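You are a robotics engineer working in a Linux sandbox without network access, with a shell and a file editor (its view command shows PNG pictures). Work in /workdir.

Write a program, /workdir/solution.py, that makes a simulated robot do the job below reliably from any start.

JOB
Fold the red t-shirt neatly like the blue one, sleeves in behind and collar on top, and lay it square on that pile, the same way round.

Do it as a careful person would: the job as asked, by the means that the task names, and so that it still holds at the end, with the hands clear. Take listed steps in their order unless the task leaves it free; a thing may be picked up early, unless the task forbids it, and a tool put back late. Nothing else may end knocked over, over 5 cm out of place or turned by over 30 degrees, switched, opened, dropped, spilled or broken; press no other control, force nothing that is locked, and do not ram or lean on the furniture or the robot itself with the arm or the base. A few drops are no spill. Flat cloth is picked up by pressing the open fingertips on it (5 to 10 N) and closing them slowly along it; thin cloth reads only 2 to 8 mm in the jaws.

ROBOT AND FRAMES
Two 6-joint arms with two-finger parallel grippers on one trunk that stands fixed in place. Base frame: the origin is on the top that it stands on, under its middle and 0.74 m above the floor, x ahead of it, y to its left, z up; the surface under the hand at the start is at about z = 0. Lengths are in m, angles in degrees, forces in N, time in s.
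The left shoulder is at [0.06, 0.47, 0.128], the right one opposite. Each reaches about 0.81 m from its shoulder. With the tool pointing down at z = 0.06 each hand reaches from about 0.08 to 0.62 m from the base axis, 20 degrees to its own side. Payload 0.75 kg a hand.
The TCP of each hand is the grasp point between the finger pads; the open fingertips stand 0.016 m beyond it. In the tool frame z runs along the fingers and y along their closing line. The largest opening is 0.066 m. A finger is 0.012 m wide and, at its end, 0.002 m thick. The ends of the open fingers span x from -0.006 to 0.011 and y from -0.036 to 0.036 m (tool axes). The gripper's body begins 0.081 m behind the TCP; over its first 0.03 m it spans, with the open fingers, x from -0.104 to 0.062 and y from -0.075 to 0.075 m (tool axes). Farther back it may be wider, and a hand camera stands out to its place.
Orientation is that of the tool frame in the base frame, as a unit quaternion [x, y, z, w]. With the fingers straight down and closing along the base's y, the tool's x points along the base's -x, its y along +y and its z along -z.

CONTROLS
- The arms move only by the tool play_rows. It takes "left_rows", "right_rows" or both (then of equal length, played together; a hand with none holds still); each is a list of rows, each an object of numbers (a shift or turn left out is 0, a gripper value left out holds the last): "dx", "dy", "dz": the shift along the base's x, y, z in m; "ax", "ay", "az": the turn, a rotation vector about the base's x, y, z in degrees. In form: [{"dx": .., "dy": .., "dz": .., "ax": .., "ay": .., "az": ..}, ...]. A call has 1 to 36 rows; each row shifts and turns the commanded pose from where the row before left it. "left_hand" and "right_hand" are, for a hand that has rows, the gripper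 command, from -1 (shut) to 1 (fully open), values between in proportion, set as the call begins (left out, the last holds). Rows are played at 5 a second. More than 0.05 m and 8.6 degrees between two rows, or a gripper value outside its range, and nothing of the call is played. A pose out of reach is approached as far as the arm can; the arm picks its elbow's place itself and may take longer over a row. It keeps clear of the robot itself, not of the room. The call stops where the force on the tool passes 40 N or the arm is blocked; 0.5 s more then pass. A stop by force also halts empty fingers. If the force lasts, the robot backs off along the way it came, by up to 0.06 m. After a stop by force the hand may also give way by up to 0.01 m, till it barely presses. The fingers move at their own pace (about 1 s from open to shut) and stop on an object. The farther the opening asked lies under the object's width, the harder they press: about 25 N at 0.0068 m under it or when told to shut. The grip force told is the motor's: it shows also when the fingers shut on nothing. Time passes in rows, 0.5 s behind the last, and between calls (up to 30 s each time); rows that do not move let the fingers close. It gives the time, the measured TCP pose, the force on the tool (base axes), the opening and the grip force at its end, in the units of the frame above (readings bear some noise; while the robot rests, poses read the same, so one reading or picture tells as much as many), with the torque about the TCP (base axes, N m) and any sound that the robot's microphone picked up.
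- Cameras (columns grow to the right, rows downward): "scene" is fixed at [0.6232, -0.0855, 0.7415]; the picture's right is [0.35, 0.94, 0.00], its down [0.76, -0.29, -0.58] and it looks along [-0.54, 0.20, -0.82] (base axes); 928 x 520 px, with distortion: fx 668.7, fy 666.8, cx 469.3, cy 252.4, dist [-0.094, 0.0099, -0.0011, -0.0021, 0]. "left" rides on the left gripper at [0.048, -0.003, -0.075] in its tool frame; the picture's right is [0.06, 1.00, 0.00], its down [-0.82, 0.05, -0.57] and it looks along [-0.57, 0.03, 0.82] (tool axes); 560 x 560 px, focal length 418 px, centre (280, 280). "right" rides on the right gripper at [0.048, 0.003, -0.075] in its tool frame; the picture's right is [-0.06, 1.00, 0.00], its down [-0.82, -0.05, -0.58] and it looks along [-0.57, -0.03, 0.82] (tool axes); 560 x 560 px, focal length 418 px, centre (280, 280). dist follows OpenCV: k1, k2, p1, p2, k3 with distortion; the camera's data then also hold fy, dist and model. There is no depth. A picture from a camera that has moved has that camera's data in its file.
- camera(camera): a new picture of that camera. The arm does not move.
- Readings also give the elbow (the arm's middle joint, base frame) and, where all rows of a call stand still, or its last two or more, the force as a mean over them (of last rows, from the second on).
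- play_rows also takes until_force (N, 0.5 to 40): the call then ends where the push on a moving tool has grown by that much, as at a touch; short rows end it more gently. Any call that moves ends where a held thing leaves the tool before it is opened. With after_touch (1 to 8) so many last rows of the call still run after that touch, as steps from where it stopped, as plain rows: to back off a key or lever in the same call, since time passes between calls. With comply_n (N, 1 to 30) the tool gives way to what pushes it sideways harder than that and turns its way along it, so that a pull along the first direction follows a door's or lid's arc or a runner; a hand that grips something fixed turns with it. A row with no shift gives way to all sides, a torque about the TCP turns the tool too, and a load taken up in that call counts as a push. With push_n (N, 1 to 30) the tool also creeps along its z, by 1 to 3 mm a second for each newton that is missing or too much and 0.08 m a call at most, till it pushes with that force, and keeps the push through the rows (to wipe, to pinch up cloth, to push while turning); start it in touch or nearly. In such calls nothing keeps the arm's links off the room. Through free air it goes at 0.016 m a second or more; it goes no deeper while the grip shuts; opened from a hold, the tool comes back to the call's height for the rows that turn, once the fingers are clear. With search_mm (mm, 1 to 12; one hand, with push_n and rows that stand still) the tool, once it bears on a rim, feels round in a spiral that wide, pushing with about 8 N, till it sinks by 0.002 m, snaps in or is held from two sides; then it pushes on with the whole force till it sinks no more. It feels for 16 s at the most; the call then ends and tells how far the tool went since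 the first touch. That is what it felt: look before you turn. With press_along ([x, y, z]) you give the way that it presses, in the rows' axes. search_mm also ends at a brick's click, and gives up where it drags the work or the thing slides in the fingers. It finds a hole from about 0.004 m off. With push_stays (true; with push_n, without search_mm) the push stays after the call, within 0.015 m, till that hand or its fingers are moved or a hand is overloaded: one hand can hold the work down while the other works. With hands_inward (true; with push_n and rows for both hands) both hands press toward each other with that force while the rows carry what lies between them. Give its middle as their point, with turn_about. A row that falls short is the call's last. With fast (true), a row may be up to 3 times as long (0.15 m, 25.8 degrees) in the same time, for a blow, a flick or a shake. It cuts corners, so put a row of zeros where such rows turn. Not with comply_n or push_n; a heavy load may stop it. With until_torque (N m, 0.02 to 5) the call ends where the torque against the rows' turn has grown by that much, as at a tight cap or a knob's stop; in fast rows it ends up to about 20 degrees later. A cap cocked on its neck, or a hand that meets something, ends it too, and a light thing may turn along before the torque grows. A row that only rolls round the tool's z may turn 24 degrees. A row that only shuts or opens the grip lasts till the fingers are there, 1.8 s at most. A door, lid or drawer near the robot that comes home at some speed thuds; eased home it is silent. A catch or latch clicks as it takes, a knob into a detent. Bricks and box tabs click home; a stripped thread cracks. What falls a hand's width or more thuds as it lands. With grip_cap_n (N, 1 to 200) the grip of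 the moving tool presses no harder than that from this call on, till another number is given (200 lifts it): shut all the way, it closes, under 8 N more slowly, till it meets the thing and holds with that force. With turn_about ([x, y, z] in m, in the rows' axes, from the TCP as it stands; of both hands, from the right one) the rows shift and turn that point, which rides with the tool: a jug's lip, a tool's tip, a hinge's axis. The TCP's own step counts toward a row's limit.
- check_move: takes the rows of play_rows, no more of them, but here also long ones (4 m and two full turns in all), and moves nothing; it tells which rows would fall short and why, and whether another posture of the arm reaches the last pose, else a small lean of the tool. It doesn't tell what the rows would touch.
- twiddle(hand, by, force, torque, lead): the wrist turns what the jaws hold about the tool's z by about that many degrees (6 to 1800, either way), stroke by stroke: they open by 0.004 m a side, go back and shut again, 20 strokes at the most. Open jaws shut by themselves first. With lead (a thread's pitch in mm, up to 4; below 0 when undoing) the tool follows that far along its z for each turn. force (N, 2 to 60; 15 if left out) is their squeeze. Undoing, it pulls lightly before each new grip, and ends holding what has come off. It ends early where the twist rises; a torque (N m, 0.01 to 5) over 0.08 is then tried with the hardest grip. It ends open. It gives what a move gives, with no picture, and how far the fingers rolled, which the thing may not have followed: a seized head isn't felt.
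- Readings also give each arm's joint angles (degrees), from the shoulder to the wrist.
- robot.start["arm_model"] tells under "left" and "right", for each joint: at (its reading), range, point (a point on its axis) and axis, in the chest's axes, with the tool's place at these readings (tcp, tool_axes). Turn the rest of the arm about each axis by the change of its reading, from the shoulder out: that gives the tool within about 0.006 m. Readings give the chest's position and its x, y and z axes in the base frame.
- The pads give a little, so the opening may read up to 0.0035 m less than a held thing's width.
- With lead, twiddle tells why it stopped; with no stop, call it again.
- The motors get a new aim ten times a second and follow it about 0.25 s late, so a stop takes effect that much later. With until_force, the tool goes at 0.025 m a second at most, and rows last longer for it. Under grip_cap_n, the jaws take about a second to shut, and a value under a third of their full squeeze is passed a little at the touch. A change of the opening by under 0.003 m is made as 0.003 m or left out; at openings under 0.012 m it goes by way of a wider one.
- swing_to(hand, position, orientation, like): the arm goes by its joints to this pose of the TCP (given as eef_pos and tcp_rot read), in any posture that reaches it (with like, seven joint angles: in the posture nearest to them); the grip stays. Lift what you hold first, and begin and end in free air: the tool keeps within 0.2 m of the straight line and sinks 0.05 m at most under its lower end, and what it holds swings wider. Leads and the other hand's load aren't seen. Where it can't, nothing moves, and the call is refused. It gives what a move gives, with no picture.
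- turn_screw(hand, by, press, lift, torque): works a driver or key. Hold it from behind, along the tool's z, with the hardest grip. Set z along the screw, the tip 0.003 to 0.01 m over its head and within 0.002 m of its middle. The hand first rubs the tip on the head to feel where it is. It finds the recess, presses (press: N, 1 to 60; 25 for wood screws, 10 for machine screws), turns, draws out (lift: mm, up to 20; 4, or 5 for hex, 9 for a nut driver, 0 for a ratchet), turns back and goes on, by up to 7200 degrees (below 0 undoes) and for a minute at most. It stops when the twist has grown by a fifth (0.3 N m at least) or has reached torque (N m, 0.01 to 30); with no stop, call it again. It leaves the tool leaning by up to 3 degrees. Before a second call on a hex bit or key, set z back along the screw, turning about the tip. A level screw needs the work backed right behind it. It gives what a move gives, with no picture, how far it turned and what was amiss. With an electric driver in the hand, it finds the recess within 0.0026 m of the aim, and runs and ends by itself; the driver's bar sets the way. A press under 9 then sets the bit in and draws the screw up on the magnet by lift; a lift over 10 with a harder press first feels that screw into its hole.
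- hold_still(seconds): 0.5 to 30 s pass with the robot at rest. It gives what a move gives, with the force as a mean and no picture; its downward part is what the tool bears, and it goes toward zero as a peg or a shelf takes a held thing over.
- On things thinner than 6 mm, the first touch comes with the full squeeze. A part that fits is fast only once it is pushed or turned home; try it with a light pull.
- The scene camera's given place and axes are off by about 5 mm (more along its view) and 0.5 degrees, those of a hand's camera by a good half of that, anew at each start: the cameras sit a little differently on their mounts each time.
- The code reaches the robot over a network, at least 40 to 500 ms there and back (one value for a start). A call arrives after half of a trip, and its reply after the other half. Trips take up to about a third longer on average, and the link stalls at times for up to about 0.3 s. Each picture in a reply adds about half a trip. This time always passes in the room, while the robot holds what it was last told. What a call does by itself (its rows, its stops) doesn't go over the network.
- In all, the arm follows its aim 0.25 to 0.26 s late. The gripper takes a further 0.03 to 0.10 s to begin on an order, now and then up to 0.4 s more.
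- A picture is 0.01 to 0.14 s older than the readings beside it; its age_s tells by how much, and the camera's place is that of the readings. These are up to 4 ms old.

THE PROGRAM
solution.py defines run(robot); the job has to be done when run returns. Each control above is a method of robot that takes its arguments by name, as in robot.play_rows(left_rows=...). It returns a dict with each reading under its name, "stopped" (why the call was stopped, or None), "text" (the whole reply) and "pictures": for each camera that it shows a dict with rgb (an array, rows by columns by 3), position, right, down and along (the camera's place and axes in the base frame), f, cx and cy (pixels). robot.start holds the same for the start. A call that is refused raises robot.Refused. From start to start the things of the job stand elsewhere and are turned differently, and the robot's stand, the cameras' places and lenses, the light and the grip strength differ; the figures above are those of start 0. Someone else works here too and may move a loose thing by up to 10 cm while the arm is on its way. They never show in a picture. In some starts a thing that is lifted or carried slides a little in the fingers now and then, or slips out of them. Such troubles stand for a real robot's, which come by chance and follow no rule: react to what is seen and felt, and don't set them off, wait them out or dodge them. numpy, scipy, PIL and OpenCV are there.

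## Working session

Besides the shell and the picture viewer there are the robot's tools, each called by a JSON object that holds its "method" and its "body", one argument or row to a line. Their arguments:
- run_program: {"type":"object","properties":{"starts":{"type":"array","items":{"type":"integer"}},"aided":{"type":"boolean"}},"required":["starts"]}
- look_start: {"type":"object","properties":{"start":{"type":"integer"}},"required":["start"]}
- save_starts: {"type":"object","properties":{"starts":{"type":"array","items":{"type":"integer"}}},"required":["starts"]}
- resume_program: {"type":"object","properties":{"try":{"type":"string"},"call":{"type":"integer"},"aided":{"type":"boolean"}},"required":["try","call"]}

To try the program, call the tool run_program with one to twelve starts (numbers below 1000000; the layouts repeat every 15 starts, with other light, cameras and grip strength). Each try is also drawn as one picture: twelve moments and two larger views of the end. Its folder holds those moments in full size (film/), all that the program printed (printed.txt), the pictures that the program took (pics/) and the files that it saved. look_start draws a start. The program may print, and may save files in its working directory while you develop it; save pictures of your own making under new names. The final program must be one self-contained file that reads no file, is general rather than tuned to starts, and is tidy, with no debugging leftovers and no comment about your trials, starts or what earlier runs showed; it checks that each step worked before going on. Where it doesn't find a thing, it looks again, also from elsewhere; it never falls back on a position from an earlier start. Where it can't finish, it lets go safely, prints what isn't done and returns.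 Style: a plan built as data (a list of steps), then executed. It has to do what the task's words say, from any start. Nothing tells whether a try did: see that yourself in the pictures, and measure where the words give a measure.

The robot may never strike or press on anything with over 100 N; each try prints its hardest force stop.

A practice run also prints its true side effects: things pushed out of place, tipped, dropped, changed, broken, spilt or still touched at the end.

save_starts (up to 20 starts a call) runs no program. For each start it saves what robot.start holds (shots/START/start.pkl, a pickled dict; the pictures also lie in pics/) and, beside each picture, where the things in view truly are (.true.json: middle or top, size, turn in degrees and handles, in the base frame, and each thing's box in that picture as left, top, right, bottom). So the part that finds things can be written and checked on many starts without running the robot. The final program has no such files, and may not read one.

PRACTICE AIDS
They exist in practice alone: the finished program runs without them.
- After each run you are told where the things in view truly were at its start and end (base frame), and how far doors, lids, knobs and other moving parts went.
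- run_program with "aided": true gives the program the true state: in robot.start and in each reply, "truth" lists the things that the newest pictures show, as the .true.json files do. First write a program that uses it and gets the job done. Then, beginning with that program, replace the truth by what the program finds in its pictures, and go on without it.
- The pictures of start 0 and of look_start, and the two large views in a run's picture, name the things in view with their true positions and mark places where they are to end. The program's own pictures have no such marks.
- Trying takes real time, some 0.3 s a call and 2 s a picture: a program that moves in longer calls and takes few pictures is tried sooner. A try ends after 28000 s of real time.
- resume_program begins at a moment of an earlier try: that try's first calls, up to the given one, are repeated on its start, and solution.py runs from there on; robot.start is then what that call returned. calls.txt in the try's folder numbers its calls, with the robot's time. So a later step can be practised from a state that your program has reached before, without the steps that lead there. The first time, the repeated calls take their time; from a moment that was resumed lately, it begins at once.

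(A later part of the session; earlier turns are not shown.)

```bash
cd /workdir; cat src/a_geometry.py src/b_vision.py
```

```text
"""Spreads the red t-shirt, folds it like the blue one and lays it on that pile."""
import collections
import contextlib
import itertools

import cv2
import numpy as np
from scipy.optimize import least_squares
from scipy.spatial.transform import Rotation


class Trouble(Exception):
    """A step did not have the result that it should have."""


class Missed(Trouble):
    """A step broke off without harm and can simply be begun again."""


def expect(condition, complaint, kind=Trouble):
    if not condition:
        raise kind(complaint)


# ---------------------------------------------------------------- plane geometry

X, Y = np.eye(2)


def unit(v):
    return np.asarray(v, float) / (np.linalg.norm(v) + 1e-12)


def heading(v):
    return np.degrees(np.arctan2(v[1], v[0]))


def way(angle):
    return np.array([np.cos(np.radians(angle)), np.sin(np.radians(angle))])


def turned(v, angle):
    return np.asarray(v, float) @ np.array([way(angle), way(angle + 90)])


def wrap(angle, period=360):
    return (angle + period / 2) % period - period / 2


# ---------------------------------------------------------------- the arms
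# A pose is [x, y, z, yaw, lean x, lean y] of the fingertips. At yaw 0 the jaws close
# along y; the lean, in degrees from straight down, is the way that the fingers point.

HANDS = ("left", "right")
SIDE = {"left": 1, "right": -1}
SHOULDER = {hand: np.array([0.06, 0.47 * SIDE[hand], 0.128]) for hand in HANDS}
UPPER_ARM, FOREARM, WIDE_OPEN, TRUNK_RADIUS = 0.306, 0.3, 0.066, 0.04
WRIST, TCP, FINGERTIP = np.array([(0, 0, -0.2), (0, 0, 0), (0.002, 0, 0.016)])  # in the tool frame
DOWN = Rotation.from_quat([0, 1, 0, 0])
GRIPPER_BALLS = np.array([
    (0, 0, -0.02, 0.015), (0, 0, -0.055, 0.028), (0, 0.055, -0.09, 0.028), (0, -0.055, -0.09, 0.028),
    (0, 0, -0.1, 0.038), (-0.078, 0, -0.1, 0.034), (0.048, 0, -0.085, 0.018),
    (0, 0, -0.15, 0.038), (0, 0, -0.2, 0.042)])


def leaning(lean):
    return Rotation.from_rotvec([lean[1], -lean[0], 0], degrees=True)


def attitude(pose):
    return leaning(pose[4:]) * Rotation.from_euler("z", pose[3], degrees=True) * DOWN


def on_tool(pose, points):
    return pose[:3] + attitude(pose).apply(points - FINGERTIP)


def as_pose(hand, tcp, rotation):
    along = rotation.apply([0, 0, 1])
    lean = unit(along[:2]) * np.degrees(np.arccos(np.clip(-along[2], -1, 1)))
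    yaw = heading((leaning(lean).inv() * rotation).apply([-1, 0, 0]))
    out = heading(tcp + rotation.apply(WRIST) - SHOULDER[hand])
    return np.r_[tcp + rotation.apply(FINGERTIP), out + wrap(yaw - out), lean]


def shifted(pose, across=(0, 0), up=0.0):
    return pose + np.r_[across, up, 0, 0, 0]


def posture(hand, pose):
    """Wrist and elbow as seen from the shoulder, the wrist's bend (down, sideways) and its roll."""
    wrist = on_tool(pose, WRIST) - SHOULDER[hand]
    out = heading(wrist)
    span = np.clip(np.linalg.norm(wrist), 0.05, UPPER_ARM + FOREARM - 1e-6)
    slope = np.arctan2(np.hypot(*wrist[:2]), wrist[2])
    slope += np.arccos((FOREARM ** 2 + span ** 2 - UPPER_ARM ** 2) / (2 * FOREARM * span))
    forearm = Rotation.from_euler("ZY", [np.radians(out), slope])
    twist, pitch, roll = (forearm.inv() * attitude(pose)).as_euler("ZYZ", degrees=True)
    roll = out - pose[3] + wrap(roll - out + pose[3])
    return wrist, wrist - forearm.apply([0, 0, FOREARM]), pitch * way(twist), roll


def strain(hand, pose):
    """1 where the pose lies too far out for the arm, -1 where too near or the wrist too straight, else 0."""
    wrist, _, bend, _ = posture(hand, pose)
    if np.linalg.norm(wrist) > 0.586 or np.linalg.norm(bend) > 118:
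        return 1
    straight = bend[0] + 0.3 * abs(bend[1]) < 16
    return -1 if straight or np.hypot(*wrist[:2]) < (0.23 if wrist[2] < 0.25 else 0.1) else 0


def meets_trunk(pose):
    centres = on_tool(pose, GRIPPER_BALLS[:, :3])
    return (np.hypot(*centres[:, :2].T) - GRIPPER_BALLS[:, 3]).min() < TRUNK_RADIUS


def within_reach(hand, pose):
    """The pose, leant and rolled as little as the arm needs to get there."""
    pose = np.array(pose, float)
    out = unit(pose[:2] - SHOULDER[hand][:2])
    for _ in range(90):
        need = strain(hand, pose) * out - meets_trunk(pose) * X
        if not need.any():
            break
        pose[4:] += need
    roll = posture(hand, pose)[3]
    pose[3] += roll - np.clip(roll, -165, 165)
    return pose


def arm_balls(hand, pose):
    """Centres and radii of balls that cover the gripper and the forearm."""
    wrist, elbow, _, _ = posture(hand, pose)
    forearm = SHOULDER[hand] + np.linspace(wrist, elbow, 7)[1:]
    centres = np.vstack([on_tool(pose, GRIPPER_BALLS[:, :3]), forearm])
    return centres, np.r_[GRIPPER_BALLS[:, 3], [0.04] * len(forearm)]


def gap_between(poses):
    (a, ra), (b, rb) = (arm_balls(hand, poses[hand]) for hand in HANDS)
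    return (np.linalg.norm(a[:, None] - b, axis=2) - ra[:, None] - rb).min()
# ---------------------------------------------------------------- pictures

class Grid:
    """A level raster in the base frame: rows run along x, columns along y."""

    def __init__(self, low, high, cell):
        self.low, self.cell = np.array(low, float), cell
        self.shape = tuple(np.round((np.array(high) - self.low) / cell).astype(int))
        self.xy = self.low + cell * np.moveaxis(np.indices(self.shape), 0, -1)

    def place(self, index):
        return self.low + self.cell * np.asarray(index)

    def sample(self, image, xy):
        index = np.round((np.asarray(xy) - self.low) / self.cell).astype(int)
        index = np.clip(index, 0, np.array(self.shape) - 1)
        return image[index[..., 0], index[..., 1]]


TABLE = Grid((0.0, -0.85), (0.75, 0.85), 0.002)


def blur(image, sigma):
    return cv2.GaussianBlur(np.asarray(image, np.float32), (0, 0), sigma)


def morph(mask, operation, radius):
    disc = cv2.getStructuringElement(cv2.MORPH_ELLIPSE, (2 * radius + 1,) * 2)
    return cv2.morphologyEx(mask.astype(np.uint8), operation, disc) > 0


def blur_within(image, mask, sigma):
    return blur(image * mask, sigma) / (blur(mask, sigma) + 1e-6)


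def finger_zone(shape, opening):
    """The part of a hand camera's picture in which its own fingers can show."""
    zone = np.zeros(shape, np.uint8)
    rim = np.array([(-600, 330), (160, 125), (195, 240), (85, 560), (-600, 560)], float)
    rim[:, 0] += (WIDE_OPEN - opening) / 2 * np.array([0, 4300, 4500, 11000, 0])
    for outline in (rim, rim * (-1, 1) + (560, 0)):
        cv2.fillPoly(zone, [np.round(outline * shape[0] / 560).astype(np.int32)], 1)
    return zone > 0


class View:
    """A picture, its colour classes and its camera, whose pose can be corrected."""

    def __init__(self, picture, tcp=None, opening=WIDE_OPEN):
        self.rgb = np.asarray(picture["rgb"], np.float32)
        self.position = np.array(picture["position"], float)
        self.axes = np.array([picture[key] for key in ("right", "down", "along")], float)
        self.focal = np.array([picture["f"], picture.get("fy") or picture["f"]])
        self.centre = np.array([picture["cx"], picture["cy"]])
        self.lens = np.array([0] * 5 if picture.get("dist") is None else picture["dist"][:5], float)
        self.fix = np.zeros(6)
        fingers = np.zeros(self.rgb.shape[:2], bool)
        if tcp is None:
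            self.pivot, self.doubt = self.position, np.repeat([np.radians(0.3), 0.004], 3)
        else:
            self.pivot, self.doubt = np.array(tcp, float), np.repeat([np.radians(3), 0.005], 3)
            fingers = finger_zone(fingers.shape, opening)
        self.light = np.log(self.rgb.mean(2) + 4)
        red, green, blue = np.moveaxis(np.log(blur(self.rgb, 1.2) + 4), 2, 0)
        warm, yellow = red - green, green - blue
        brown = ~fingers & (warm > 0.1) & (warm < 0.45) & (yellow > 0.2) & (yellow < 0.7)
        if brown.mean() > 0.02:  # the table top serves as the white balance
            warm, yellow = warm - np.median(warm[brown]) + 0.25, yellow - np.median(yellow[brown]) + 0.39
        red = (warm - yellow > 0.22) & (warm > 0.42) & (yellow < 0.32)
        wood = (abs(warm - 0.25) < 0.13) & (abs(yellow - 0.39) < 0.19)
        blue = (yellow < 0) & (warm + yellow < -0.06)
        self.clear = ~morph(morph(fingers & ~(red | wood | blue), cv2.MORPH_OPEN, 6), cv2.MORPH_DILATE, 6)
        self.red, self.wood, self.blue = (mask & self.clear for mask in (red, wood, blue))

    def camera(self, fix=None):
        fix = self.fix if fix is None else fix
        turn = Rotation.from_rotvec(fix[:3])
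        return self.pivot + turn.apply(self.position - self.pivot) + fix[3:], turn.apply(self.axes)

    def distort(self, p):
        k1, k2, p1, p2, k3 = self.lens
        x, y = p[..., 0], p[..., 1]
        r = np.minimum(x * x + y * y, 2)
        gain = 1 + r * (k1 + r * (k2 + r * k3))
        return np.stack([x * gain + 2 * p1 * x * y + p2 * (r + 2 * x * x),
                         y * gain + 2 * p2 * x * y + p1 * (r + 2 * y * y)], -1)

    def pixels(self, xy, z=0.0):
        position, axes = self.camera()
        seen = (np.asarray(xy) - position[:2]) @ axes[:, :2].T + (z - position[2]) * axes[:, 2]
        flat = np.clip(seen[..., :2] / np.maximum(seen[..., 2:], 1e-6), -3, 3)
        return self.centre + self.focal * (self.distort(flat) if self.lens.any() else flat)

    def ground(self, pixels, z=0.0, fix=None):
        position, axes = self.camera(fix)
        flat = bent = (np.asarray(pixels, float) - self.centre) / self.focal
        for _ in range(5 if self.lens.any() else 0):
            flat = flat + bent - self.distort(flat)
        rays = flat @ axes[:2] + axes[2]
        return position[:2] + rays[..., :2] * (z - position[2]) / np.minimum(rays[..., 2:], -1e-3)

    def aim(self):
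        """The place on the table that shows where there is the most room between the fingers."""
        row = int(0.66 * len(self.clear))
        return self.ground((np.flatnonzero(self.clear[row]).mean(), row))

    def from_above(self, layers, grid=TABLE, z=0.0):
        """The named layers as seen on the level plane at height z."""
        where = self.pixels(grid.xy, z).astype(np.float32)
        images = []
        for layer in (getattr(self, name) for name in layers):
            image = cv2.remap(layer.astype(np.float32), where, None, cv2.INTER_LINEAR)
            images.append(image > 0.5 if layer.dtype == bool else image)
        return images

    def grain(self):
        """The pattern of the bare table top, zero elsewhere."""
        light, wood = self.from_above(("light", "wood"))
        wood = morph(morph(wood, cv2.MORPH_CLOSE, 2), cv2.MORPH_ERODE, 5)
        return np.tanh((blur_within(light, wood, 1.2) - blur_within(light, wood, 6)) / 0.08) * wood


def matches(a, b, search, size):
    """Places that show the same patch of table in two grain pictures."""
    a, b = (np.pad(image, search) for image in (a, b))
    found = []
    for i, j in itertools.product(*(range(search, n - search - size, size // 2) for n in a.shape)):
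        patch = a[i:i + size, j:j + size]
        window = b[i - search:i + size + search, j - search:j + size + search]
        if min(np.count_nonzero(patch), np.count_nonzero(window)) < 0.6 * size ** 2:
            continue
        energy = cv2.matchTemplate(window ** 2, (patch != 0).astype(np.float32), cv2.TM_CCORR)
        own = (patch ** 2).sum()
        score = cv2.matchTemplate(window, patch, cv2.TM_CCORR) / np.sqrt(own * np.maximum(energy, own / 4))
        _, best, _, (c, r) = cv2.minMaxLoc(score)
        if best < 0.5 or not (0 < r < 2 * search and 0 < c < 2 * search):
            continue
        before, after = np.array([score[r - 1, c], score[r, c - 1]]), np.array([score[r + 1, c], score[r, c + 1]])
        sharpness = 2 * best - before - after
        if sharpness.min() > 0.015:
            here = np.array([i, j]) - search + (size - 1) / 2
            found.append((here, here + (r, c) - search + (after - before) / (2 * sharpness)))
    if len(found) < 6:
        return None
    here, there = (TABLE.place(side) for side in zip(*found))
    _, agree = cv2.estimateAffine2D(here, there, ransacReprojThreshold=0.003 + search * 0.0001)
    agree = agree.ravel() > 0
    return (here[agree], there[agree]) if agree.sum() >= 6 else None


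def register(views, chart=None):
    """Corrects the cameras so that their pictures of the table agree with each other and the chart."""
    doubt = np.array([view.doubt for view in views])
    expected = (np.array([view.fix for view in views]) / doubt).ravel()
    ties = []

    def misfit(x):
        fixes = x.reshape(-1, 6) * doubt
        parts = [x - expected]
        for i, here, j, there in ties:
            gap = views[i].ground(here, fix=fixes[i])
            gap -= views[j].ground(there, fix=fixes[j]) if j < len(views) else there
            parts.append(np.arcsinh(gap.ravel() / 0.001) / 2)
        return np.concatenate(parts)

    for search, size in ((55, 56), (16, 48), (6, 40)):
        grains = [view.grain() for view in views] + ([] if chart is None else [chart])
        ties.clear()
        for i, j in itertools.combinations(range(len(grains)), 2):
            pairs = matches(grains[i], grains[j], search, size)
            if pairs:
                ties.append((i, views[i].pixels(pairs[0]), j, views[j].pixels(pairs[1]) if j < len(views) else pairs[1]))
        if ties:
            first = (np.array([view.fix for view in views]) / doubt).ravel()
            for view, fix in zip(views, least_squares(misfit, first, method="lm").x.reshape(-1, 6) * doubt):
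                view.fix = fix
    return [sum(len(tie[1]) for tie in ties if k in (tie[0], tie[2])) for k in range(len(views))]
```

```bash
cd /workdir; cat src/c_shape.py src/d_arms.py src/e_carry.py
```

```text
class Box(collections.namedtuple("Box", "middle up length width")):
    def beyond(self, points):
        """How far points lie outside the box."""
        return (abs(turned(points - self.middle, -heading(self.up))) - np.array(self[2:]) / 2).max(-1)


class Shape:
    """The largest patch of one colour that all the views show on a level plane."""

    def __init__(self, views, colour, z):
        self.views, self.colour, self.z = views, colour, z
        coloured, clear = np.swapaxes([view.from_above((colour, "clear"), z=z) for view in views], 0, 1)
        mask = morph(morph(clear.any(0) & (coloured | ~clear).all(0), cv2.MORPH_CLOSE, 1), cv2.MORPH_OPEN, 1)
        rims = cv2.findContours(mask.astype(np.uint8), cv2.RETR_EXTERNAL, cv2.CHAIN_APPROX_NONE)[0]
        rim = max(rims, key=cv2.contourArea, default=np.zeros((1, 1, 2), np.int32))
        self.mask = cv2.drawContours(np.zeros(TABLE.shape, np.uint8), [rim], 0, 1, cv2.FILLED) > 0
        self.outline = TABLE.place(rim[:, 0, ::-1])
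        self.area = self.mask.sum() * TABLE.cell ** 2
        self.middle = TABLE.xy[self.mask].mean(0)
        self.found = self.area > 0.008
        self.unseen = TABLE.xy[morph(self.mask, cv2.MORPH_DILATE, 2) & ~clear.any(0)]
        self.whole = self.found and not len(self.unseen)

    def has_moved(self, view):
        """Whether a close view shows the patch elsewhere."""
        coloured, wood, clear = view.from_above((self.colour, "wood", "clear"), z=self.z)
        wrong = coloured & ~morph(self.mask, cv2.MORPH_DILATE, 8) | wood & morph(self.mask, cv2.MORPH_ERODE, 8)
        near = clear & (np.linalg.norm(TABLE.xy - view.pivot[:2], axis=2) < 0.09)
        note("moved", (wrong & near).sum() / max(1, near.sum()))
        return (wrong & near).sum() > 0.07 * near.sum()

    def farthest(self, direction):
        return self.outline[np.argmax(self.outline @ direction)]

    def farthest_from(self, point):
        return self.outline[np.argmax(np.linalg.norm(self.outline - point, axis=1))]

    def rim_from(self, start, direction):
        """Where a ray from inside last leaves the shape."""
        ray = start + np.arange(0, 0.5, 0.001)[:, None] * direction
        return ray[max(np.flatnonzero(TABLE.sample(self.mask, ray)), default=0)]

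    def edge(self, start, outward, half_length):
        """A straight stretch of the outline: its middle, outward normal and unevenness."""
        across = turned(outward, 90)
        stations = np.linspace(-half_length, half_length, 25)
        depth = np.array([(self.rim_from(start + across * s, outward) - start) @ outward for s in stations])
        slope = np.sort((depth[12:] - depth[:13]) / half_length)[2:-2].mean()
        level = depth - slope * stations
        return start + outward * np.median(level), unit(outward - slope * across), np.ptp(level)

    def inside_tip(self, tip, depth):
        """The point that lies so far inside a tip of the outline."""
        cells = TABLE.xy[self.mask]
        return tip + depth * unit(cells[np.linalg.norm(cells - tip, axis=1) < 0.035].mean(0) - tip)

    def box(self, up, margin=0.0):
        local = turned(self.outline, -heading(up))
        size = np.ptp(local, axis=0) + TABLE.cell + 2 * margin
        return Box(turned((local.min(0) + local.max(0)) / 2, heading(up)), up, *size)

    def tightest_box(self, near):
        boxes = [self.box(turned(near, angle)) for angle in np.arange(-45, 45, 0.5)]
        return min(boxes, key=lambda box: box.length * box.width)

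    def squared_box(self, near):
        """The box that runs along the two sides and the lower edge."""
        up = self.tightest_box(near).up
        return self.box(unit(sum(turned(self.edge(self.middle, turned(up, side), 0.06)[1], -side) for side in (90, 180, 270))))

    def collar(self, up, spine):
        """The lowest point of a front neckline's seam on the line up from spine, and how clearly the seam shows."""
        grid = Grid(self.outline.min(0) - 0.01, self.outline.max(0) + 0.01, 0.001)
        allowed = TABLE.sample(self.mask, grid.xy + up * 0.027) & ~TABLE.sample(self.mask, grid.xy + up * 0.07)
        allowed &= abs((grid.xy - spine) @ turned(up, 90)) < 0.04
        best = (self.middle, 0.0)
        for view in self.views:
            light, cloth = view.from_above(("light", self.colour), grid, self.z)
            cloth = morph(morph(cloth, cv2.MORPH_CLOSE, 3) & TABLE.sample(self.mask, grid.xy), cv2.MORPH_ERODE, 4)
            if not cloth.any():
                continue
            dark = blur_within(light, cloth, 3) - blur_within(light, cloth, 1.2)
            dark = np.tanh(dark / (3 * np.median(abs(dark[cloth])) + 1e-6)).astype(np.float32) * cloth
            for radius, swing in itertools.product((0.046, 0.052, 0.058, 0.064), (-10, 0, 10)):
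                arc = (turned(up, swing) - way(heading(up) + swing + np.linspace(-60, 60, 200)).T) * radius
                kernel = np.zeros((141, 141), np.float32)
                np.add.at(kernel, tuple(np.round(70 + arc / grid.cell).astype(int).T), 1 / len(arc))
                score = cv2.filter2D(dark, -1, kernel, borderType=cv2.BORDER_CONSTANT) * allowed
                if score.max() > best[1]:
                    apex = grid.place(np.unravel_index(score.argmax(), score.shape))
                    best = (apex + (turned(up, swing) - up) * radius, score.max())
        return best
# ---------------------------------------------------------------- moving

PARKED = {hand: np.array([0.33, 0.3 * SIDE[hand], 0.33, 0, 10, 0]) for hand in HANDS}


def pinch_pose(hand, spot, yaw, slant=0.0, floor=0.0, leeway=60):
    """The reachable pose, jaws level and nearest to this yaw and slant, with the fingertips on a spot."""
    options = itertools.product(range(-leeway, leeway + 1, 5), range(-45, 46, 3))
    for twist, lean in sorted(options, key=lambda option: 1.5 * option[0] ** 2 + (option[1] - slant) ** 2):
        pose = np.r_[spot, floor, yaw + twist, way(yaw + twist) * lean]
        if not (strain(hand, pose) or strain(hand, shifted(pose, up=0.05)) or meets_trunk(pose)):
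            return pose
    raise Trouble("the place is out of reach")


def yaws_for(hand, spot, closing):
    """The yaws, within the wrist's roll, at which the jaws close along that heading."""
    out = heading(spot - SHOULDER[hand][:2])
    nearest = wrap(closing + 90 - out, 180)
    return [out + roll for roll in (nearest, nearest - 180, nearest + 180) if abs(roll) < 160]


def view_pose(hand, target, both):
    """A high pose whose camera sees the target between the open fingers."""
    out = unit(target - SHOULDER[hand][:2])
    place = np.r_[SHOULDER[hand][:2] + 0.4 * out, 0.48 if both else 0.44]
    if both:
        place[1] = SIDE[hand] * max(SIDE[hand] * place[1], 0.07)
    sight = unit(np.r_[target, -0.09] - place)
    below = np.r_[SIDE[hand] * Y if both else -out, 0]
    below = unit(below - sight * (below @ sight))
    return as_pose(hand, place, Rotation.align_vectors([sight, below], [[-0.74, 0, 0.672], [-0.672, 0, -0.74]])[0])


def kept_apart(poses, gap=0.02):
    """The poses, within reach and with the wrists leant away from each other as needed."""
    poses = {hand: within_reach(hand, pose) for hand, pose in poses.items()}
    for _ in range(25):
        if len(poses) < 2 or gap_between(poses) > gap:
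            break
        across = unit(poses["left"][:2] - poses["right"][:2])
        poses = {hand: within_reach(hand, poses[hand] - np.r_[0, 0, 0, 0, 2 * SIDE[hand] * across]) for hand in HANDS}
    return poses


def subdivided(route, step, turn):
    """The route with enough poses between for the given shift and turn a row."""
    fine = route[:1]
    for start, end in zip(route, route[1:]):
        change = {hand: end[hand] - start[hand] for hand in start}
        count = int(np.ceil(max(max(np.linalg.norm(c[:3]) / step, (abs(c[3]) + np.linalg.norm(c[4:])) / turn, 1)
                                for c in change.values())))
        fine += [{hand: start[hand] + change[hand] * (k + 1) / count for hand in start} for k in range(count)]
    return fine


class Calibration:
    """How far the hands truly are from where they are read, learnt from the corrections of their cameras.

    The unknowns are, for each arm, six joint offsets and the turn and shift of the camera on
    its mount, and then the shift, turn and scale of the chart against the base frame.
    """

    ARM_DOUBT = np.r_[np.radians([1, 0.2, 0.2, 3, 2, 3, 0.2, 0.2, 0.2]), [0.002] * 3]
    CHART_DOUBT = 0.005, 0.005, 0.01, 0.005
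    NOISE = np.repeat([np.radians(0.15), 0.0007], 3)

    def __init__(self):
        self.weights = np.diag(np.r_[self.ARM_DOUBT, self.ARM_DOUBT, self.CHART_DOUBT] ** -2)
        self.evidence, self.values = np.zeros((2, len(self.weights)))

    @staticmethod
    def effects(hand, pose, on_camera):
        """How each unknown turns the hand or its camera about the TCP, and shifts it."""
        (wrist, elbow, _, _), tool, tcp, up = posture(hand, pose), attitude(pose).as_matrix(), on_tool(pose, TCP), np.eye(3)[2]
        level, forearm = unit(np.cross(up, wrist)), unit(wrist - elbow)
        axes = np.array([up, level, level, forearm, unit(np.cross(forearm, tool[:, 2])), tool[:, 2]])
        levers = tcp - SHOULDER[hand] - [0 * up, 0 * up, elbow, wrist, wrist, wrist]
        arm = np.c_[np.c_[axes, np.cross(axes, levers)].T, np.kron(np.eye(2), tool) * on_camera]
        chart = np.c_[np.eye(6)[:, 3:5], np.r_[up, np.cross(up, tcp)], np.r_[0 * up, tcp]]
        return np.hstack([arm * (hand == other) for other in HANDS] + [chart])

    def learn(self, hand, pose, fix):
        rows = self.effects(hand, pose, True) / self.NOISE[:, None]
        self.weights += rows.T @ rows
        self.evidence += rows.T @ (fix / self.NOISE)
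        self.values = np.linalg.solve(self.weights, self.evidence)
        note("cal", np.degrees(self.values[:6]).round(1), np.degrees(self.values[12:18]).round(1), "res", (rows @ self.values - fix / self.NOISE).round(1))

    def error(self, hand, pose, on_camera=False):
        return self.effects(hand, pose, on_camera) @ self.values

    def true_pose(self, hand, read):
        turn, shift = self.error(hand, read).reshape(2, 3)
        pose = as_pose(hand, on_tool(read, TCP) + shift, Rotation.from_rotvec(turn) * attitude(read))
        return np.r_[pose[:3], read[3] + wrap(pose[3] - read[3]), pose[4:]]

    def as_read(self, hand, pose):
        read = pose
        for _ in range(6):
            read = read + pose - self.true_pose(hand, read)
        return read


class Arms:
    """Plays routes, which are lists of {hand: pose}."""

    def __init__(self, robot):
        self.robot, self.reading = robot, robot.start
        self.shut = dict.fromkeys(HANDS, False)
        self.calibration = Calibration()

    def read(self, hand):
        return as_pose(hand, np.array(self.reading[hand + "_eef_pos"]), Rotation.from_quat(self.reading[hand + "_tcp_rot"]))

    def pose(self, hand):
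        return self.calibration.true_pose(hand, self.read(hand))

    def moved(self, hands, across=(0, 0), up=0.0):
        return {hand: shifted(self.pose(hand), across, up) for hand in hands}

    def raised(self, hands, z):
        return {hand: shifted(self.pose(hand), up=max(0, z - self.pose(hand)[2])) for hand in hands}

    def holds(self, hand, thickness=0.001):
        return self.shut[hand] and self.reading[hand + "_width"] > thickness

    def view(self, camera, picture=None):
        picture = picture or self.robot.camera(camera=camera)["pictures"][camera]
        if camera not in HANDS:
            return View(picture)
        view = View(picture, self.reading[camera + "_eef_pos"], self.reading[camera + "_width"])
        view.fix = self.calibration.error(camera, self.read(camera), on_camera=True)
        return view

    def play(self, route, step=0.045, turn=8, opening=None, pause=0, **options):
        hands = list(route[0])
        route = [{hand: self.calibration.as_read(hand, pose) for hand, pose in kept_apart(poses, 0.01).items()} for poses in route]
        route = [{hand: self.read(hand) for hand in hands}] + route
        route = route[:1] + [kept_apart(poses, 0.01) for poses in subdivided(route, step, turn)[1:]]
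        limit = 3 if options.get("fast") else 1
        route = subdivided(route, 0.047 * limit, 8.5 * limit) + route[-1:] * pause
        for first in range(0, len(route) - 1, 36):
            part, call = route[first:first + 37], dict(options)
            for hand in hands:
                call[hand + "_rows"] = [self.row(a[hand], b[hand]) for a, b in zip(part, part[1:])]
                if opening is not None:
                    call[hand + "_hand"], self.shut[hand] = 2 * opening / WIDE_OPEN - 1, opening == 0
            self.reading = self.robot.play_rows(**call)
            if self.reading["stopped"] and "until_force" not in options:
                raise Trouble(self.reading["stopped"])
            if any(np.linalg.norm(self.read(hand)[:3] - part[-1][hand][:3]) > 0.06 for hand in hands):
                raise Trouble("a hand did not get where it was sent")

    @staticmethod
    def row(start, end):
        shift = on_tool(end, TCP) - on_tool(start, TCP)
        turn = (attitude(end) * attitude(start).inv()).as_rotvec(degrees=True)
        return dict(zip(("dx", "dy", "dz", "ax", "ay", "az"), np.r_[shift.round(6), turn.round(3)].tolist()))

    def park(self, hands):
        hands = [hand for hand in hands if np.linalg.norm((self.pose(hand) - PARKED[hand])[:3]) > 0.05]
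        if hands:
            self.play([self.raised(hands, 0.2), {hand: PARKED[hand] for hand in hands}], step=0.07, turn=16, fast=True)

    def hover(self, grasps, opening):
        above = [{hand: shifted(pose, up=z) for hand, pose in grasps.items()} for z in (0.16, 0.06)]
        self.play([self.raised(grasps, 0.15), kept_apart(above[0])], step=0.06, turn=14, opening=opening, fast=True)
        self.play(above[1:], step=0.035)

    def press(self, grasps, push):
        """Sets the fingertips down and pushes till they bear and sink no more."""
        self.play([{hand: shifted(pose, up=0.01) for hand, pose in grasps.items()}], step=0.02)
        for _ in range(5):
            before = self.moved(grasps)
            self.play([before], pause=2, push_n=push, press_along=[0, 0, -1])
            if all(before[hand][2] - self.pose(hand)[2] < 0.002 and self.reading[hand + "_force"][2] > 0.8 * push for hand in grasps):
                break

    def rub(self, route, push):
        """Sets the fingertips down at the route's start and takes them along it with that push."""
        self.press(route[0], push)
        for poses in route[1:]:
            poses = {hand: shifted(pose, up=self.pose(hand)[2] - pose[2]) for hand, pose in poses.items()}
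            self.play([poses], step=0.012, push_n=push, press_along=[0, 0, -1])
            expect(all(np.linalg.norm((self.pose(hand) - poses[hand])[:2]) < 0.03 for hand in poses), "the fingers are stuck")

    def pinch(self, grasps, push):
        self.press(grasps, push)
        self.play([self.moved(grasps)], opening=0)

    def skim(self, route, z):
        """Takes one hand's fingertips along a route just above the table, in strokes that hold the height."""
        hand, = route[0]
        strokes = route[:1] + subdivided(route[:2], 0.03, 8) + subdivided(route[1:-1:VAR.get("every", 2)] + route[-1:], VAR.get("stroke", 0.08), 15)[1:]
        for count, poses in enumerate(strokes):
            self.play([{hand: shifted(poses[hand], up=z)}], step=0.012, **({} if count > 3 and VAR.get("quick") and self.pose(hand)[2] > 0.007 else dict(until_force=16)))
            behind, above = np.linalg.norm((self.pose(hand) - poses[hand])[:2]), self.pose(hand)[2] - z
            expect(behind < 0.09, "the fingers are stuck")
            expect(above < 0.003 or self.reading[hand + "_force"][2] < 8, "the fingers bear on something")
            z += 0.002 * (behind > 0.015 and above < 0)

    def let_go(self, hands, ahead, opening=0.02):
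        """Opens a little and wipes the pinched ridge flat on the way out."""
        self.play([self.moved(hands)], opening=opening)
        self.play([self.moved(hands, ahead * 0.03, 0.012), self.moved(hands, ahead * 0.05, 0.08)])
# ---------------------------------------------------------------- carrying with two hands

class Station(collections.namedtuple("Station", "middle z spin tilt span inward", defaults=(0, 0 * X, None, 10))):
    """Where two hands hold the line between their pinches; with no inward, they lean as at the pinch."""

    def poses(self, grasps):
        line = (grasps["left"] - grasps["right"])[:2]
        along, span = turned(unit(line), self.spin), self.span or np.linalg.norm(line) - 0.003
        poses = {}
        for hand, grasp in grasps.items():
            lean = turned(grasp[4:], self.spin) if self.inward is None else -SIDE[hand] * along * self.inward
            poses[hand] = np.r_[self.middle + SIDE[hand] * along * span / 2, self.z, grasp[3] + self.spin, self.tilt + lean]
        return poses


class Swing(collections.namedtuple("Swing", "goals angle z tilt")):
    """Where two pinches are when they have gone so far along an arch, which stands at height z, to their goals."""

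    def poses(self, grasps):
        back, up = way(self.angle)
        poses = {}
        for hand, grasp in grasps.items():
            half = (self.goals[hand] - grasp[:2]) / 2
            height = self.z + VAR.get("arch", 0.75) * up * np.linalg.norm(half)
            poses[hand] = grasp + np.r_[half * (1 - back), height, 0, -unit(half) * self.tilt]
        return poses


def choose_grasps(spots, legs, inward, closing=None):
    """Pinches at two spots, by default across the line between them, that leave the wrists the most room."""
    along = unit(spots["left"] - spots["right"])
    closing = heading(along) + 90 if closing is None else heading(closing)
    options = []
    for yaws in itertools.product(*(yaws_for(hand, spots[hand], closing) for hand in HANDS)):
        for lean in range(inward, 46, 3):
            grasps = {hand: pinch_pose(hand, spots[hand], yaw, -SIDE[hand] * lean * (along @ way(yaw)))
                      for hand, yaw in zip(HANDS, yaws)}
            if gap_between(grasps) > 0.015:
                route = [grasps] + [at.poses(grasps) for leg in legs for at in leg]
                rolls = np.abs([[posture(hand, poses[hand])[3] for hand in HANDS] for poses in route]).max(0)
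                if rolls.max() < 185:
                    options.append((rolls.sum() + 20 * np.maximum(rolls - 155, 0).sum() + 3 * lean, grasps))
                break
    expect(options, "there is no room for both hands")
    return min(options, key=lambda option: option[0])[1]


def between_hands(a, b):
    """Two spots, each given to the hand on its side."""
    return dict(zip(HANDS, sorted((a, b), key=lambda spot: -spot[1])))


def span_of(spots):
    return np.linalg.norm(spots["left"] - spots["right"])


def spin_to(spots, up):
    """The turn that brings the line between two spots square to a direction."""
    return wrap(heading(up) + 90 - heading(spots["left"] - spots["right"]))


# ---------------------------------------------------------------- pushing with one hand

def pushing_route(box, goal, up, run_up):
    """Fingertip poses that push a box toward a goal and a heading, as far as one hand can with its fingertips leading."""
    quarter = round(heading(turned(goal - box.middle, -heading(box.up))) / 90)
    ahead, behind = turned(box.up, 90 * quarter), (box.length, box.width)[quarter % 2] / 2 + 0.008
    travel, aside = turned(goal - box.middle, -heading(ahead))
    course = turned((1, np.clip(1.15 * aside / max(travel, 0.001), -0.35, 0.35)), heading(ahead))
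    spin = np.clip(wrap(heading(up) - heading(box.up)), -100 * travel, 100 * travel)

    def stroke(hand):
        yaw = heading(ahead) if quarter % 2 else yaws_for(hand, box.middle - ahead * behind, heading(ahead) + 90)[0]
        with contextlib.suppress(Trouble):
            for part in np.linspace(0, 1, 2 + int(travel / 0.04)):
                spot = box.middle + course * travel * part - turned(course * behind + ahead * run_up * (part == 0), spin * part)
                pose = pinch_pose(hand, spot, yaw + spin * part, 12 * (way(yaw) @ ahead), leeway=0)
                expect(-4 < pose[4:] @ ahead < 25, "the fingers would not meet the box low enough")
                yield {hand: pose}

    return max((list(stroke(hand)) for hand in sorted(HANDS, key=lambda hand: -SIDE[hand] * goal[1])), key=len)
```

```bash
cd /workdir; sed -n 1,270p src/f_job.py
```

```text
# ---------------------------------------------------------------- the job

SLEEVE_SPAN = 0.425     # between pinches at the two sleeve ends
BODY_WIDTH = 0.29
NECK_WIDTH = 0.092
PILE_HEIGHT = 0.041
PILE_RIM = 0.004        # the rounded edge of a folded shirt, which its patch of colour leaves out
COLLAR_SHOWS = 0.52     # seam score from which a front neckline counts as seen
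TOLERANCE = 0.025       # for the size and the edges of the folded shirt

# How to pinch: the jaws' opening, the way into the cloth from the edge, what the jaws should hold, and the push.
Pinch = collections.namedtuple("Pinch", "opening inward thickness push", defaults=(0 * X, 0.001, 6))


class Eyes:
    """Finds patches of colour with the hand cameras, tied together by a chart of the table's grain."""

    def __init__(self, arms):
        self.arms = arms
        self.grain, self.cover = np.zeros((2, *TABLE.shape), np.float32)
        self.squint = collections.defaultdict(lambda: np.zeros(2))  # how far a camera looks beside its aim

    def views_of(self, target, hands):
        arms, charted = self.arms, self.cover.any()
        arms.park([hand for hand in HANDS if hand not in hands])
        poses = {hand: view_pose(hand, target - self.squint[hand, len(hands)], len(hands) == 2) for hand in hands}
        arms.play([arms.raised(hands, 0.15), poses], step=0.07, turn=16, opening=WIDE_OPEN, fast=True)
        cameras = hands if charted else (*hands, "scene")
        views = [arms.view(camera) for camera in cameras]
        for camera, view, ties in zip(cameras, views, register(views, self.grain / np.maximum(self.cover, 1) if charted else None)):
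            if ties >= 20:
                grain = view.grain() * (self.cover < 4)
                self.grain += grain
                self.cover += grain != 0
                if camera in HANDS:
                    arms.calibration.learn(camera, arms.read(camera), view.fix)
        for hand, view in zip(hands, views):
            self.squint[hand, len(hands)] = np.clip(self.squint[hand, len(hands)] + view.aim() - target, -0.08, 0.08)
        return views[:len(hands)]

    def find(self, colour, z, places, hands=HANDS):
        """Looks at the places in turn, and aims anew until all of the patch has been seen."""
        for target in places:
            views = []
            for _ in range(4):
                if len(hands) == 2:
                    target = np.clip(target, (0.2, -0.3), (0.5, 0.3))
                views += self.views_of(target, hands)
                shape = Shape(views, colour, z)
                if shape.whole or not shape.found:
                    break
                hidden = shape.unseen[np.argmax(np.linalg.norm(shape.unseen - shape.middle, axis=1))]
                target = shape.middle + 0.4 * (hidden - shape.middle)
            if shape.found:
                return shape
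        raise Missed(f"the {colour} shirt is not to be seen")


class Job:
    """What is known about the table, the steps that work on it and the measures that check them."""

    def __init__(self, robot):
        self.arms = Arms(robot)
        self.eyes = Eyes(self.arms)
        self.shirt = None                   # the red shape, until it is touched
        self.bench = np.array([0.34, 0.0])  # the middle of the free part of the table
        self.meeting = None                 # the place there to which the pile is fetched
        self.room = (-0.3, 0.3)             # how far that part goes along y
        self.whereabouts = self.bench       # where the red shirt should be
        self.up = X                         # from its hem to its collar
        self.folded_side = -X               # from its middle to the first side fold
        self.lies = "as found"              # how it was last put down in spreading it
        self.face_down = False
        self.pile = self.home = None        # the pile's box now, and before it was fetched
        self.pile_top = None                # the shape of the uppermost shirt on it
        self.seat = None                    # shift and turn of the pile under the red shirt
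        self.misses = 0                     # how often the present step has been begun in vain

    # ------------------------------------------------------------ looking and measuring

    def look(self, z=0.005):
        if self.shirt is None:
            self.shirt = self.eyes.find("red", z, [self.whereabouts] + [self.bench + y * Y for y in (0, -0.3, 0.3)])
        elif self.shirt.z != z:
            self.shirt = Shape(self.shirt.views, "red", z)
        self.whereabouts = self.shirt.middle
        return self.shirt

    def look_at_pile(self, guess):
        hand = "left" if guess[1] > 0 else "right"
        places = [guess] + [np.array([0.4, y * SIDE[hand]]) for y in (0.3, 0.6, 0.1)]
        if self.seat:
            self.pile_top = top = self.eyes.find("red", PILE_HEIGHT + 0.015, places, [hand])
            box = top.squared_box(self.pile.up)
            shift, turn = self.seat
            self.pile = self.pile._replace(middle=box.middle + turned(shift, heading(box.up)), up=turned(box.up, turn))
        else:
            self.pile_top = top = self.eyes.find("blue", PILE_HEIGHT - 0.01, places, [hand])
            expect(top.whole and top.area > 0.02, "the blue shirt is partly hidden", Missed)
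            box = top.tightest_box(X)
            ups = [turned(box.up, angle) for angle in (0, 90, 180, 270)]
            up = max(ups, key=lambda up: up @ self.pile.up if self.pile else top.collar(up, box.middle)[1])
            self.pile = top.box(up, PILE_RIM)
        note("pile", self.pile)

    def lane(self, y, right, left):
        """The y nearest to this one that keeps so far from the things on the right and on the left."""
        return np.clip(y, self.room[0] + right, self.room[1] - left)

    def hem(self):
        """The middle of the hem, the way up the shirt from there, and the body's width."""
        shirt = self.look()
        middle, down, uneven = shirt.edge(shirt.middle, -self.up, 0.09)
        sides = [shirt.edge(middle - down * 0.08, turned(down, angle), 0.05) for angle in (90, -90)]
        across = unit(sides[0][1] - sides[1][1])
        width = (sides[0][0] - sides[1][0]) @ across
        note("hem", middle, down, uneven, width, [side[1:] for side in sides], shirt.area)
        square = all(abs(side[1] @ down) < 0.25 for side in sides) and max(uneven, sides[0][2], sides[1][2]) < 0.02
        expect(square and abs(width - BODY_WIDTH) < 0.035, "the hem does not lie straight")
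        return middle + turned(down, 90) * (((sides[0][0] + sides[1][0]) / 2 - middle) @ across), -down, width

    def front(self):
        """The middles of the hem and of the neckline, and the width, of the shirt that lies open, front up."""
        middle, self.up, width = self.hem()
        collar, clarity = self.shirt.collar(self.up, middle)
        expect((self.shirt.farthest(self.up) - middle) @ self.up > 1.2 * BODY_WIDTH, "the top of the shirt is turned in")
        self.face_down = clarity < COLLAR_SHOWS
        note("clarity", clarity)
        expect(not self.face_down, "the front of the collar does not show")
        return middle, collar, width

    def lies_even(self):
        middle, collar, width = self.front()
        across, top, slack = turned(self.up, 90), self.shirt.farthest(self.up), 0.006 * self.misses
        drops = [(top - self.shirt.rim_from(middle + across * width * side, self.up)) @ self.up for side in (0.4, -0.4)]
        note("front", "skew", (collar - middle) @ across, drops)
        expect(max(drops) < 0.055 + slack and abs((collar - middle) @ across) < 0.02 + slack, "the shirt lies askew")
        expect(BODY_WIDTH - width < 0.015 + 2 * slack, "the shirt lies in folds")

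    def first_fold(self):
        """The middle of the folded edge, the way across the shirt from there, and how far off the neck lies."""
        shirt, half = self.look(), self.pile.width / 2
        edge, outward, uneven = shirt.edge(shirt.tightest_box(X).middle, self.folded_side, 0.12)
        self.up = turned(outward, 90) * np.sign(turned(outward, 90) @ self.up)
        seam, beyond, _ = shirt.edge(edge - self.up * 0.1 - outward * 0.1, -outward, 0.06)
        waist = (edge - seam) @ outward - BODY_WIDTH / 2
        neck = (edge - shirt.farthest(self.up - 0.25 * outward)) @ outward - NECK_WIDTH / 2
        note("side1", edge, outward, uneven, "waist", waist, "neck", neck, "taper", beyond @ self.up)
        expect(uneven < 0.025 and abs(beyond @ self.up) < 0.25 and abs(waist - half) < 0.022, "the first side fold is crooked")
        return edge, -outward, np.clip(neck, waist - 0.02, waist + 0.025)

    def neat(self, box, fill):
        """Checks that the folded shirt is as wide as the pile and fills its box."""
        note("neat", box.middle, heading(box.up), box[2:], "fill", self.shirt.area / box.length / box.width)
        expect(abs(box.width - self.pile.width) < TOLERANCE, "the folded shirt is not as wide as the pile")
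        expect(self.shirt.area > fill * box.length * box.width, "the folded shirt is not square")
        return box

    def strip(self):
        return self.neat(self.look(0.01).tightest_box(self.up), 0.8)

    def packet(self, floor=0.0):
        shirt = self.look(floor + 0.015)
        box = self.neat(shirt.squared_box(self.up), 0.78)
        self.up = box.up
        expect(abs(box.length - self.pile.length) < TOLERANCE, "the folded shirt is not as long as the pile")
        return box

    def room_made(self):
        middle, up, _, _ = self.packet()
        gap = self.shirt.farthest(-X)[0] - self.meeting[0] - self.pile.length / 2
        expect(gap > 0.016 and abs(middle[1] - self.meeting[1]) < 0.04 and abs(heading(up)) < 12 + 6 * self.misses, "the shirt is in the pile's way")

    def pile_in_line(self):
        expect(abs(self.pile.middle[0] - self.meeting[0]) < 0.032, "the pile would run into the shirt")

    def pile_near(self):
        expect(all(abs(self.pile.middle - self.meeting) < (0.028, 0.04)), "the pile is not within reach")

    def on_pile(self):
        self.pile_top, pile = self.look(PILE_HEIGHT + 0.015), self.pile
        box = self.pile_top.squared_box(self.up)
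        self.seat = turned(pile.middle - box.middle, -heading(box.up)), heading(pile.up) - heading(box.up)
        self.packet(PILE_HEIGHT)
        square, blue = self.shirt.box(pile.up), Shape(self.shirt.views, "blue", PILE_HEIGHT)
        beside = turned(square.middle - pile.middle, -heading(pile.up))
        collar, clarity = self.shirt.collar(box.up, box.middle)
        bare = box.beyond(blue.outline)
        note("laid", beside, heading(box.up) - heading(pile.up), square[2:], "collar", (collar - box.middle) @ turned(box.up, 90), clarity, "bare", bare.min(), bare.max())
        expect(clarity > 0.8 * COLLAR_SHOWS and abs((collar - box.middle) @ turned(box.up, 90)) < TOLERANCE, "the collar is not in the middle")
        expect(max(abs(beside) + abs(np.subtract(square[2:], pile[2:])) / 2) < TOLERANCE, "the shirt is not square on the pile")
        expect(not bare.min() < TOLERANCE < bare.max(), "the pile is not under the shirt")

    def pile_home(self):
        if self.home:
            note("home", self.pile.middle - self.home.middle, heading(self.pile.up) - heading(self.home.up))
            expect(np.linalg.norm(self.pile.middle - self.home.middle) < min(0.01 + 0.005 * self.misses, 0.035), "the pile is not in its place")
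        self.home = None

    # ------------------------------------------------------------ handling

    def inset(self, depth):
        """How far inside an edge to pinch: deeper after each miss."""
        return depth + 0.003 * min(self.misses, 3)

    def approach(self, shape, poses, opening):
        self.arms.hover(poses, opening)
        if self.misses < 2:
            expect(not any(shape.has_moved(self.arms.view(hand)) for hand in poses), "something has been moved", Missed)

    def take(self, grasps, pinch):
        """Pinches the shirt; a hand that has caught too little of it pinches again, farther in."""
        arms, shirt, self.shirt = self.arms, self.shirt, None
        grasps = {hand: pose + np.r_[0, 0, 0, 0, VAR.get("cant", 2) * pinch.inward] for hand, pose in grasps.items()}
        self.approach(shirt, grasps, pinch.opening)
        arms.pinch(grasps, pinch.push)
        again = {hand: shifted(pose, 0.007 * pinch.inward) for hand, pose in grasps.items() if not arms.holds(hand, pinch.thickness)}
        if again and pinch.inward.any():
            arms.play([arms.moved(again)], opening=pinch.opening)
            arms.play([{hand: shifted(pose, up=0.035) for hand, pose in again.items()}])
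            arms.pinch(again, pinch.push)
        if not all(map(arms.holds, grasps)):
            arms.let_go(grasps, 0 * X, pinch.opening)
            raise Missed("a pinch caught no cloth")

    def carry(self, grasps, pinch, legs, ahead, release=0.02, step=0.04):
        """Pinches with both hands, takes them along the legs' stations and lets go."""
        self.take(grasps, pinch)
        note(VAR.get("peek") == TAG[0] and [self.arms.view(c) for c in HANDS] and "" or "")
        for leg in legs:
            self.arms.play([kept_apart(at.poses(grasps)) for at in leg], step=step, pause=2 if leg[-1].z > 0.2 else 0)
            expect(all(map(self.arms.holds, HANDS)), "the cloth slipped out")
            note(VAR.get("peek") == TAG[0] and [self.arms.view(c) for c in (*HANDS, "scene")] and "" or "")
        self.arms.let_go(HANDS, ahead, release)

    def fold_over(self, spots, pinch, goals, ahead, thickness, inward):
        """Takes two spots of an edge over the shirt and lays them down at their goals."""
        legs = [[Swing(goals, angle, 0.004 + thickness * angle / 180, tilt) for angle, tilt in leg]
                for leg in (((25, 0), (50, 0), (80, 0)), ((110, 10), (135, 20), (160, 25), (180, 25)))]
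        self.carry(choose_grasps(spots, legs, inward, ahead), pinch, legs, ahead, step=0.032)

    def slide(self, middle, apart, goal, spin, opening):
        """Presses on the shirt to both sides of its middle and slides that to the goal, turned by spin."""
        route = [{} for _ in range(2 + int(abs(spin) / 25))]
        for hand, arm in between_hands(apart, -apart).items():
            yaw = heading(goal + turned(arm, spin) - SHOULDER[hand][:2]) - spin
            for part, poses in zip(np.linspace(0, 1, len(route)), route):
                poses[hand] = pinch_pose(hand, middle + (goal - middle) * part + turned(arm, spin * part), yaw + spin * part)
        route = [kept_apart(poses) for poses in route]
        shirt, self.shirt = self.shirt, None
        self.approach(shirt, route[0], opening)
        self.arms.rub(route, 4)
        self.up, self.whereabouts = turned(self.up, spin), goal

    def trail(self, hand):
        """Lets the shirt hang from one hand and draws it out on the free table."""
        self.arms.park([other for other in HANDS if other != hand])
        side, y, here = SIDE[hand], self.bench[1], self.arms.pose(hand)
        if self.home:
            places = [(0.54, self.lane(-0.05, 0.16, 0.24), z) for z in (0.45, 0.06)]
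        else:
            places = [(0.53, y + side * 0.2, 0.6), (0.22, y - side * 0.14, 0.08), (0.17, y - side * 0.19, 0.015)]
        route = [{hand: np.r_[place, here[3], 0, 0]} for place in [(*here[:2], 0.3)] + places]
        self.whereabouts = np.mean(places, axis=0)[:2]
        self.arms.play(route[:2], step=0.04, pause=4)
        self.arms.play(route[2:], step=0.04)
        self.arms.let_go([hand], 0 * X, 0.04)

    def draw_out(self, spot, floor=0.0):
        hand = "left" if spot[1] + self.bench[1] > 0 else "right"
```

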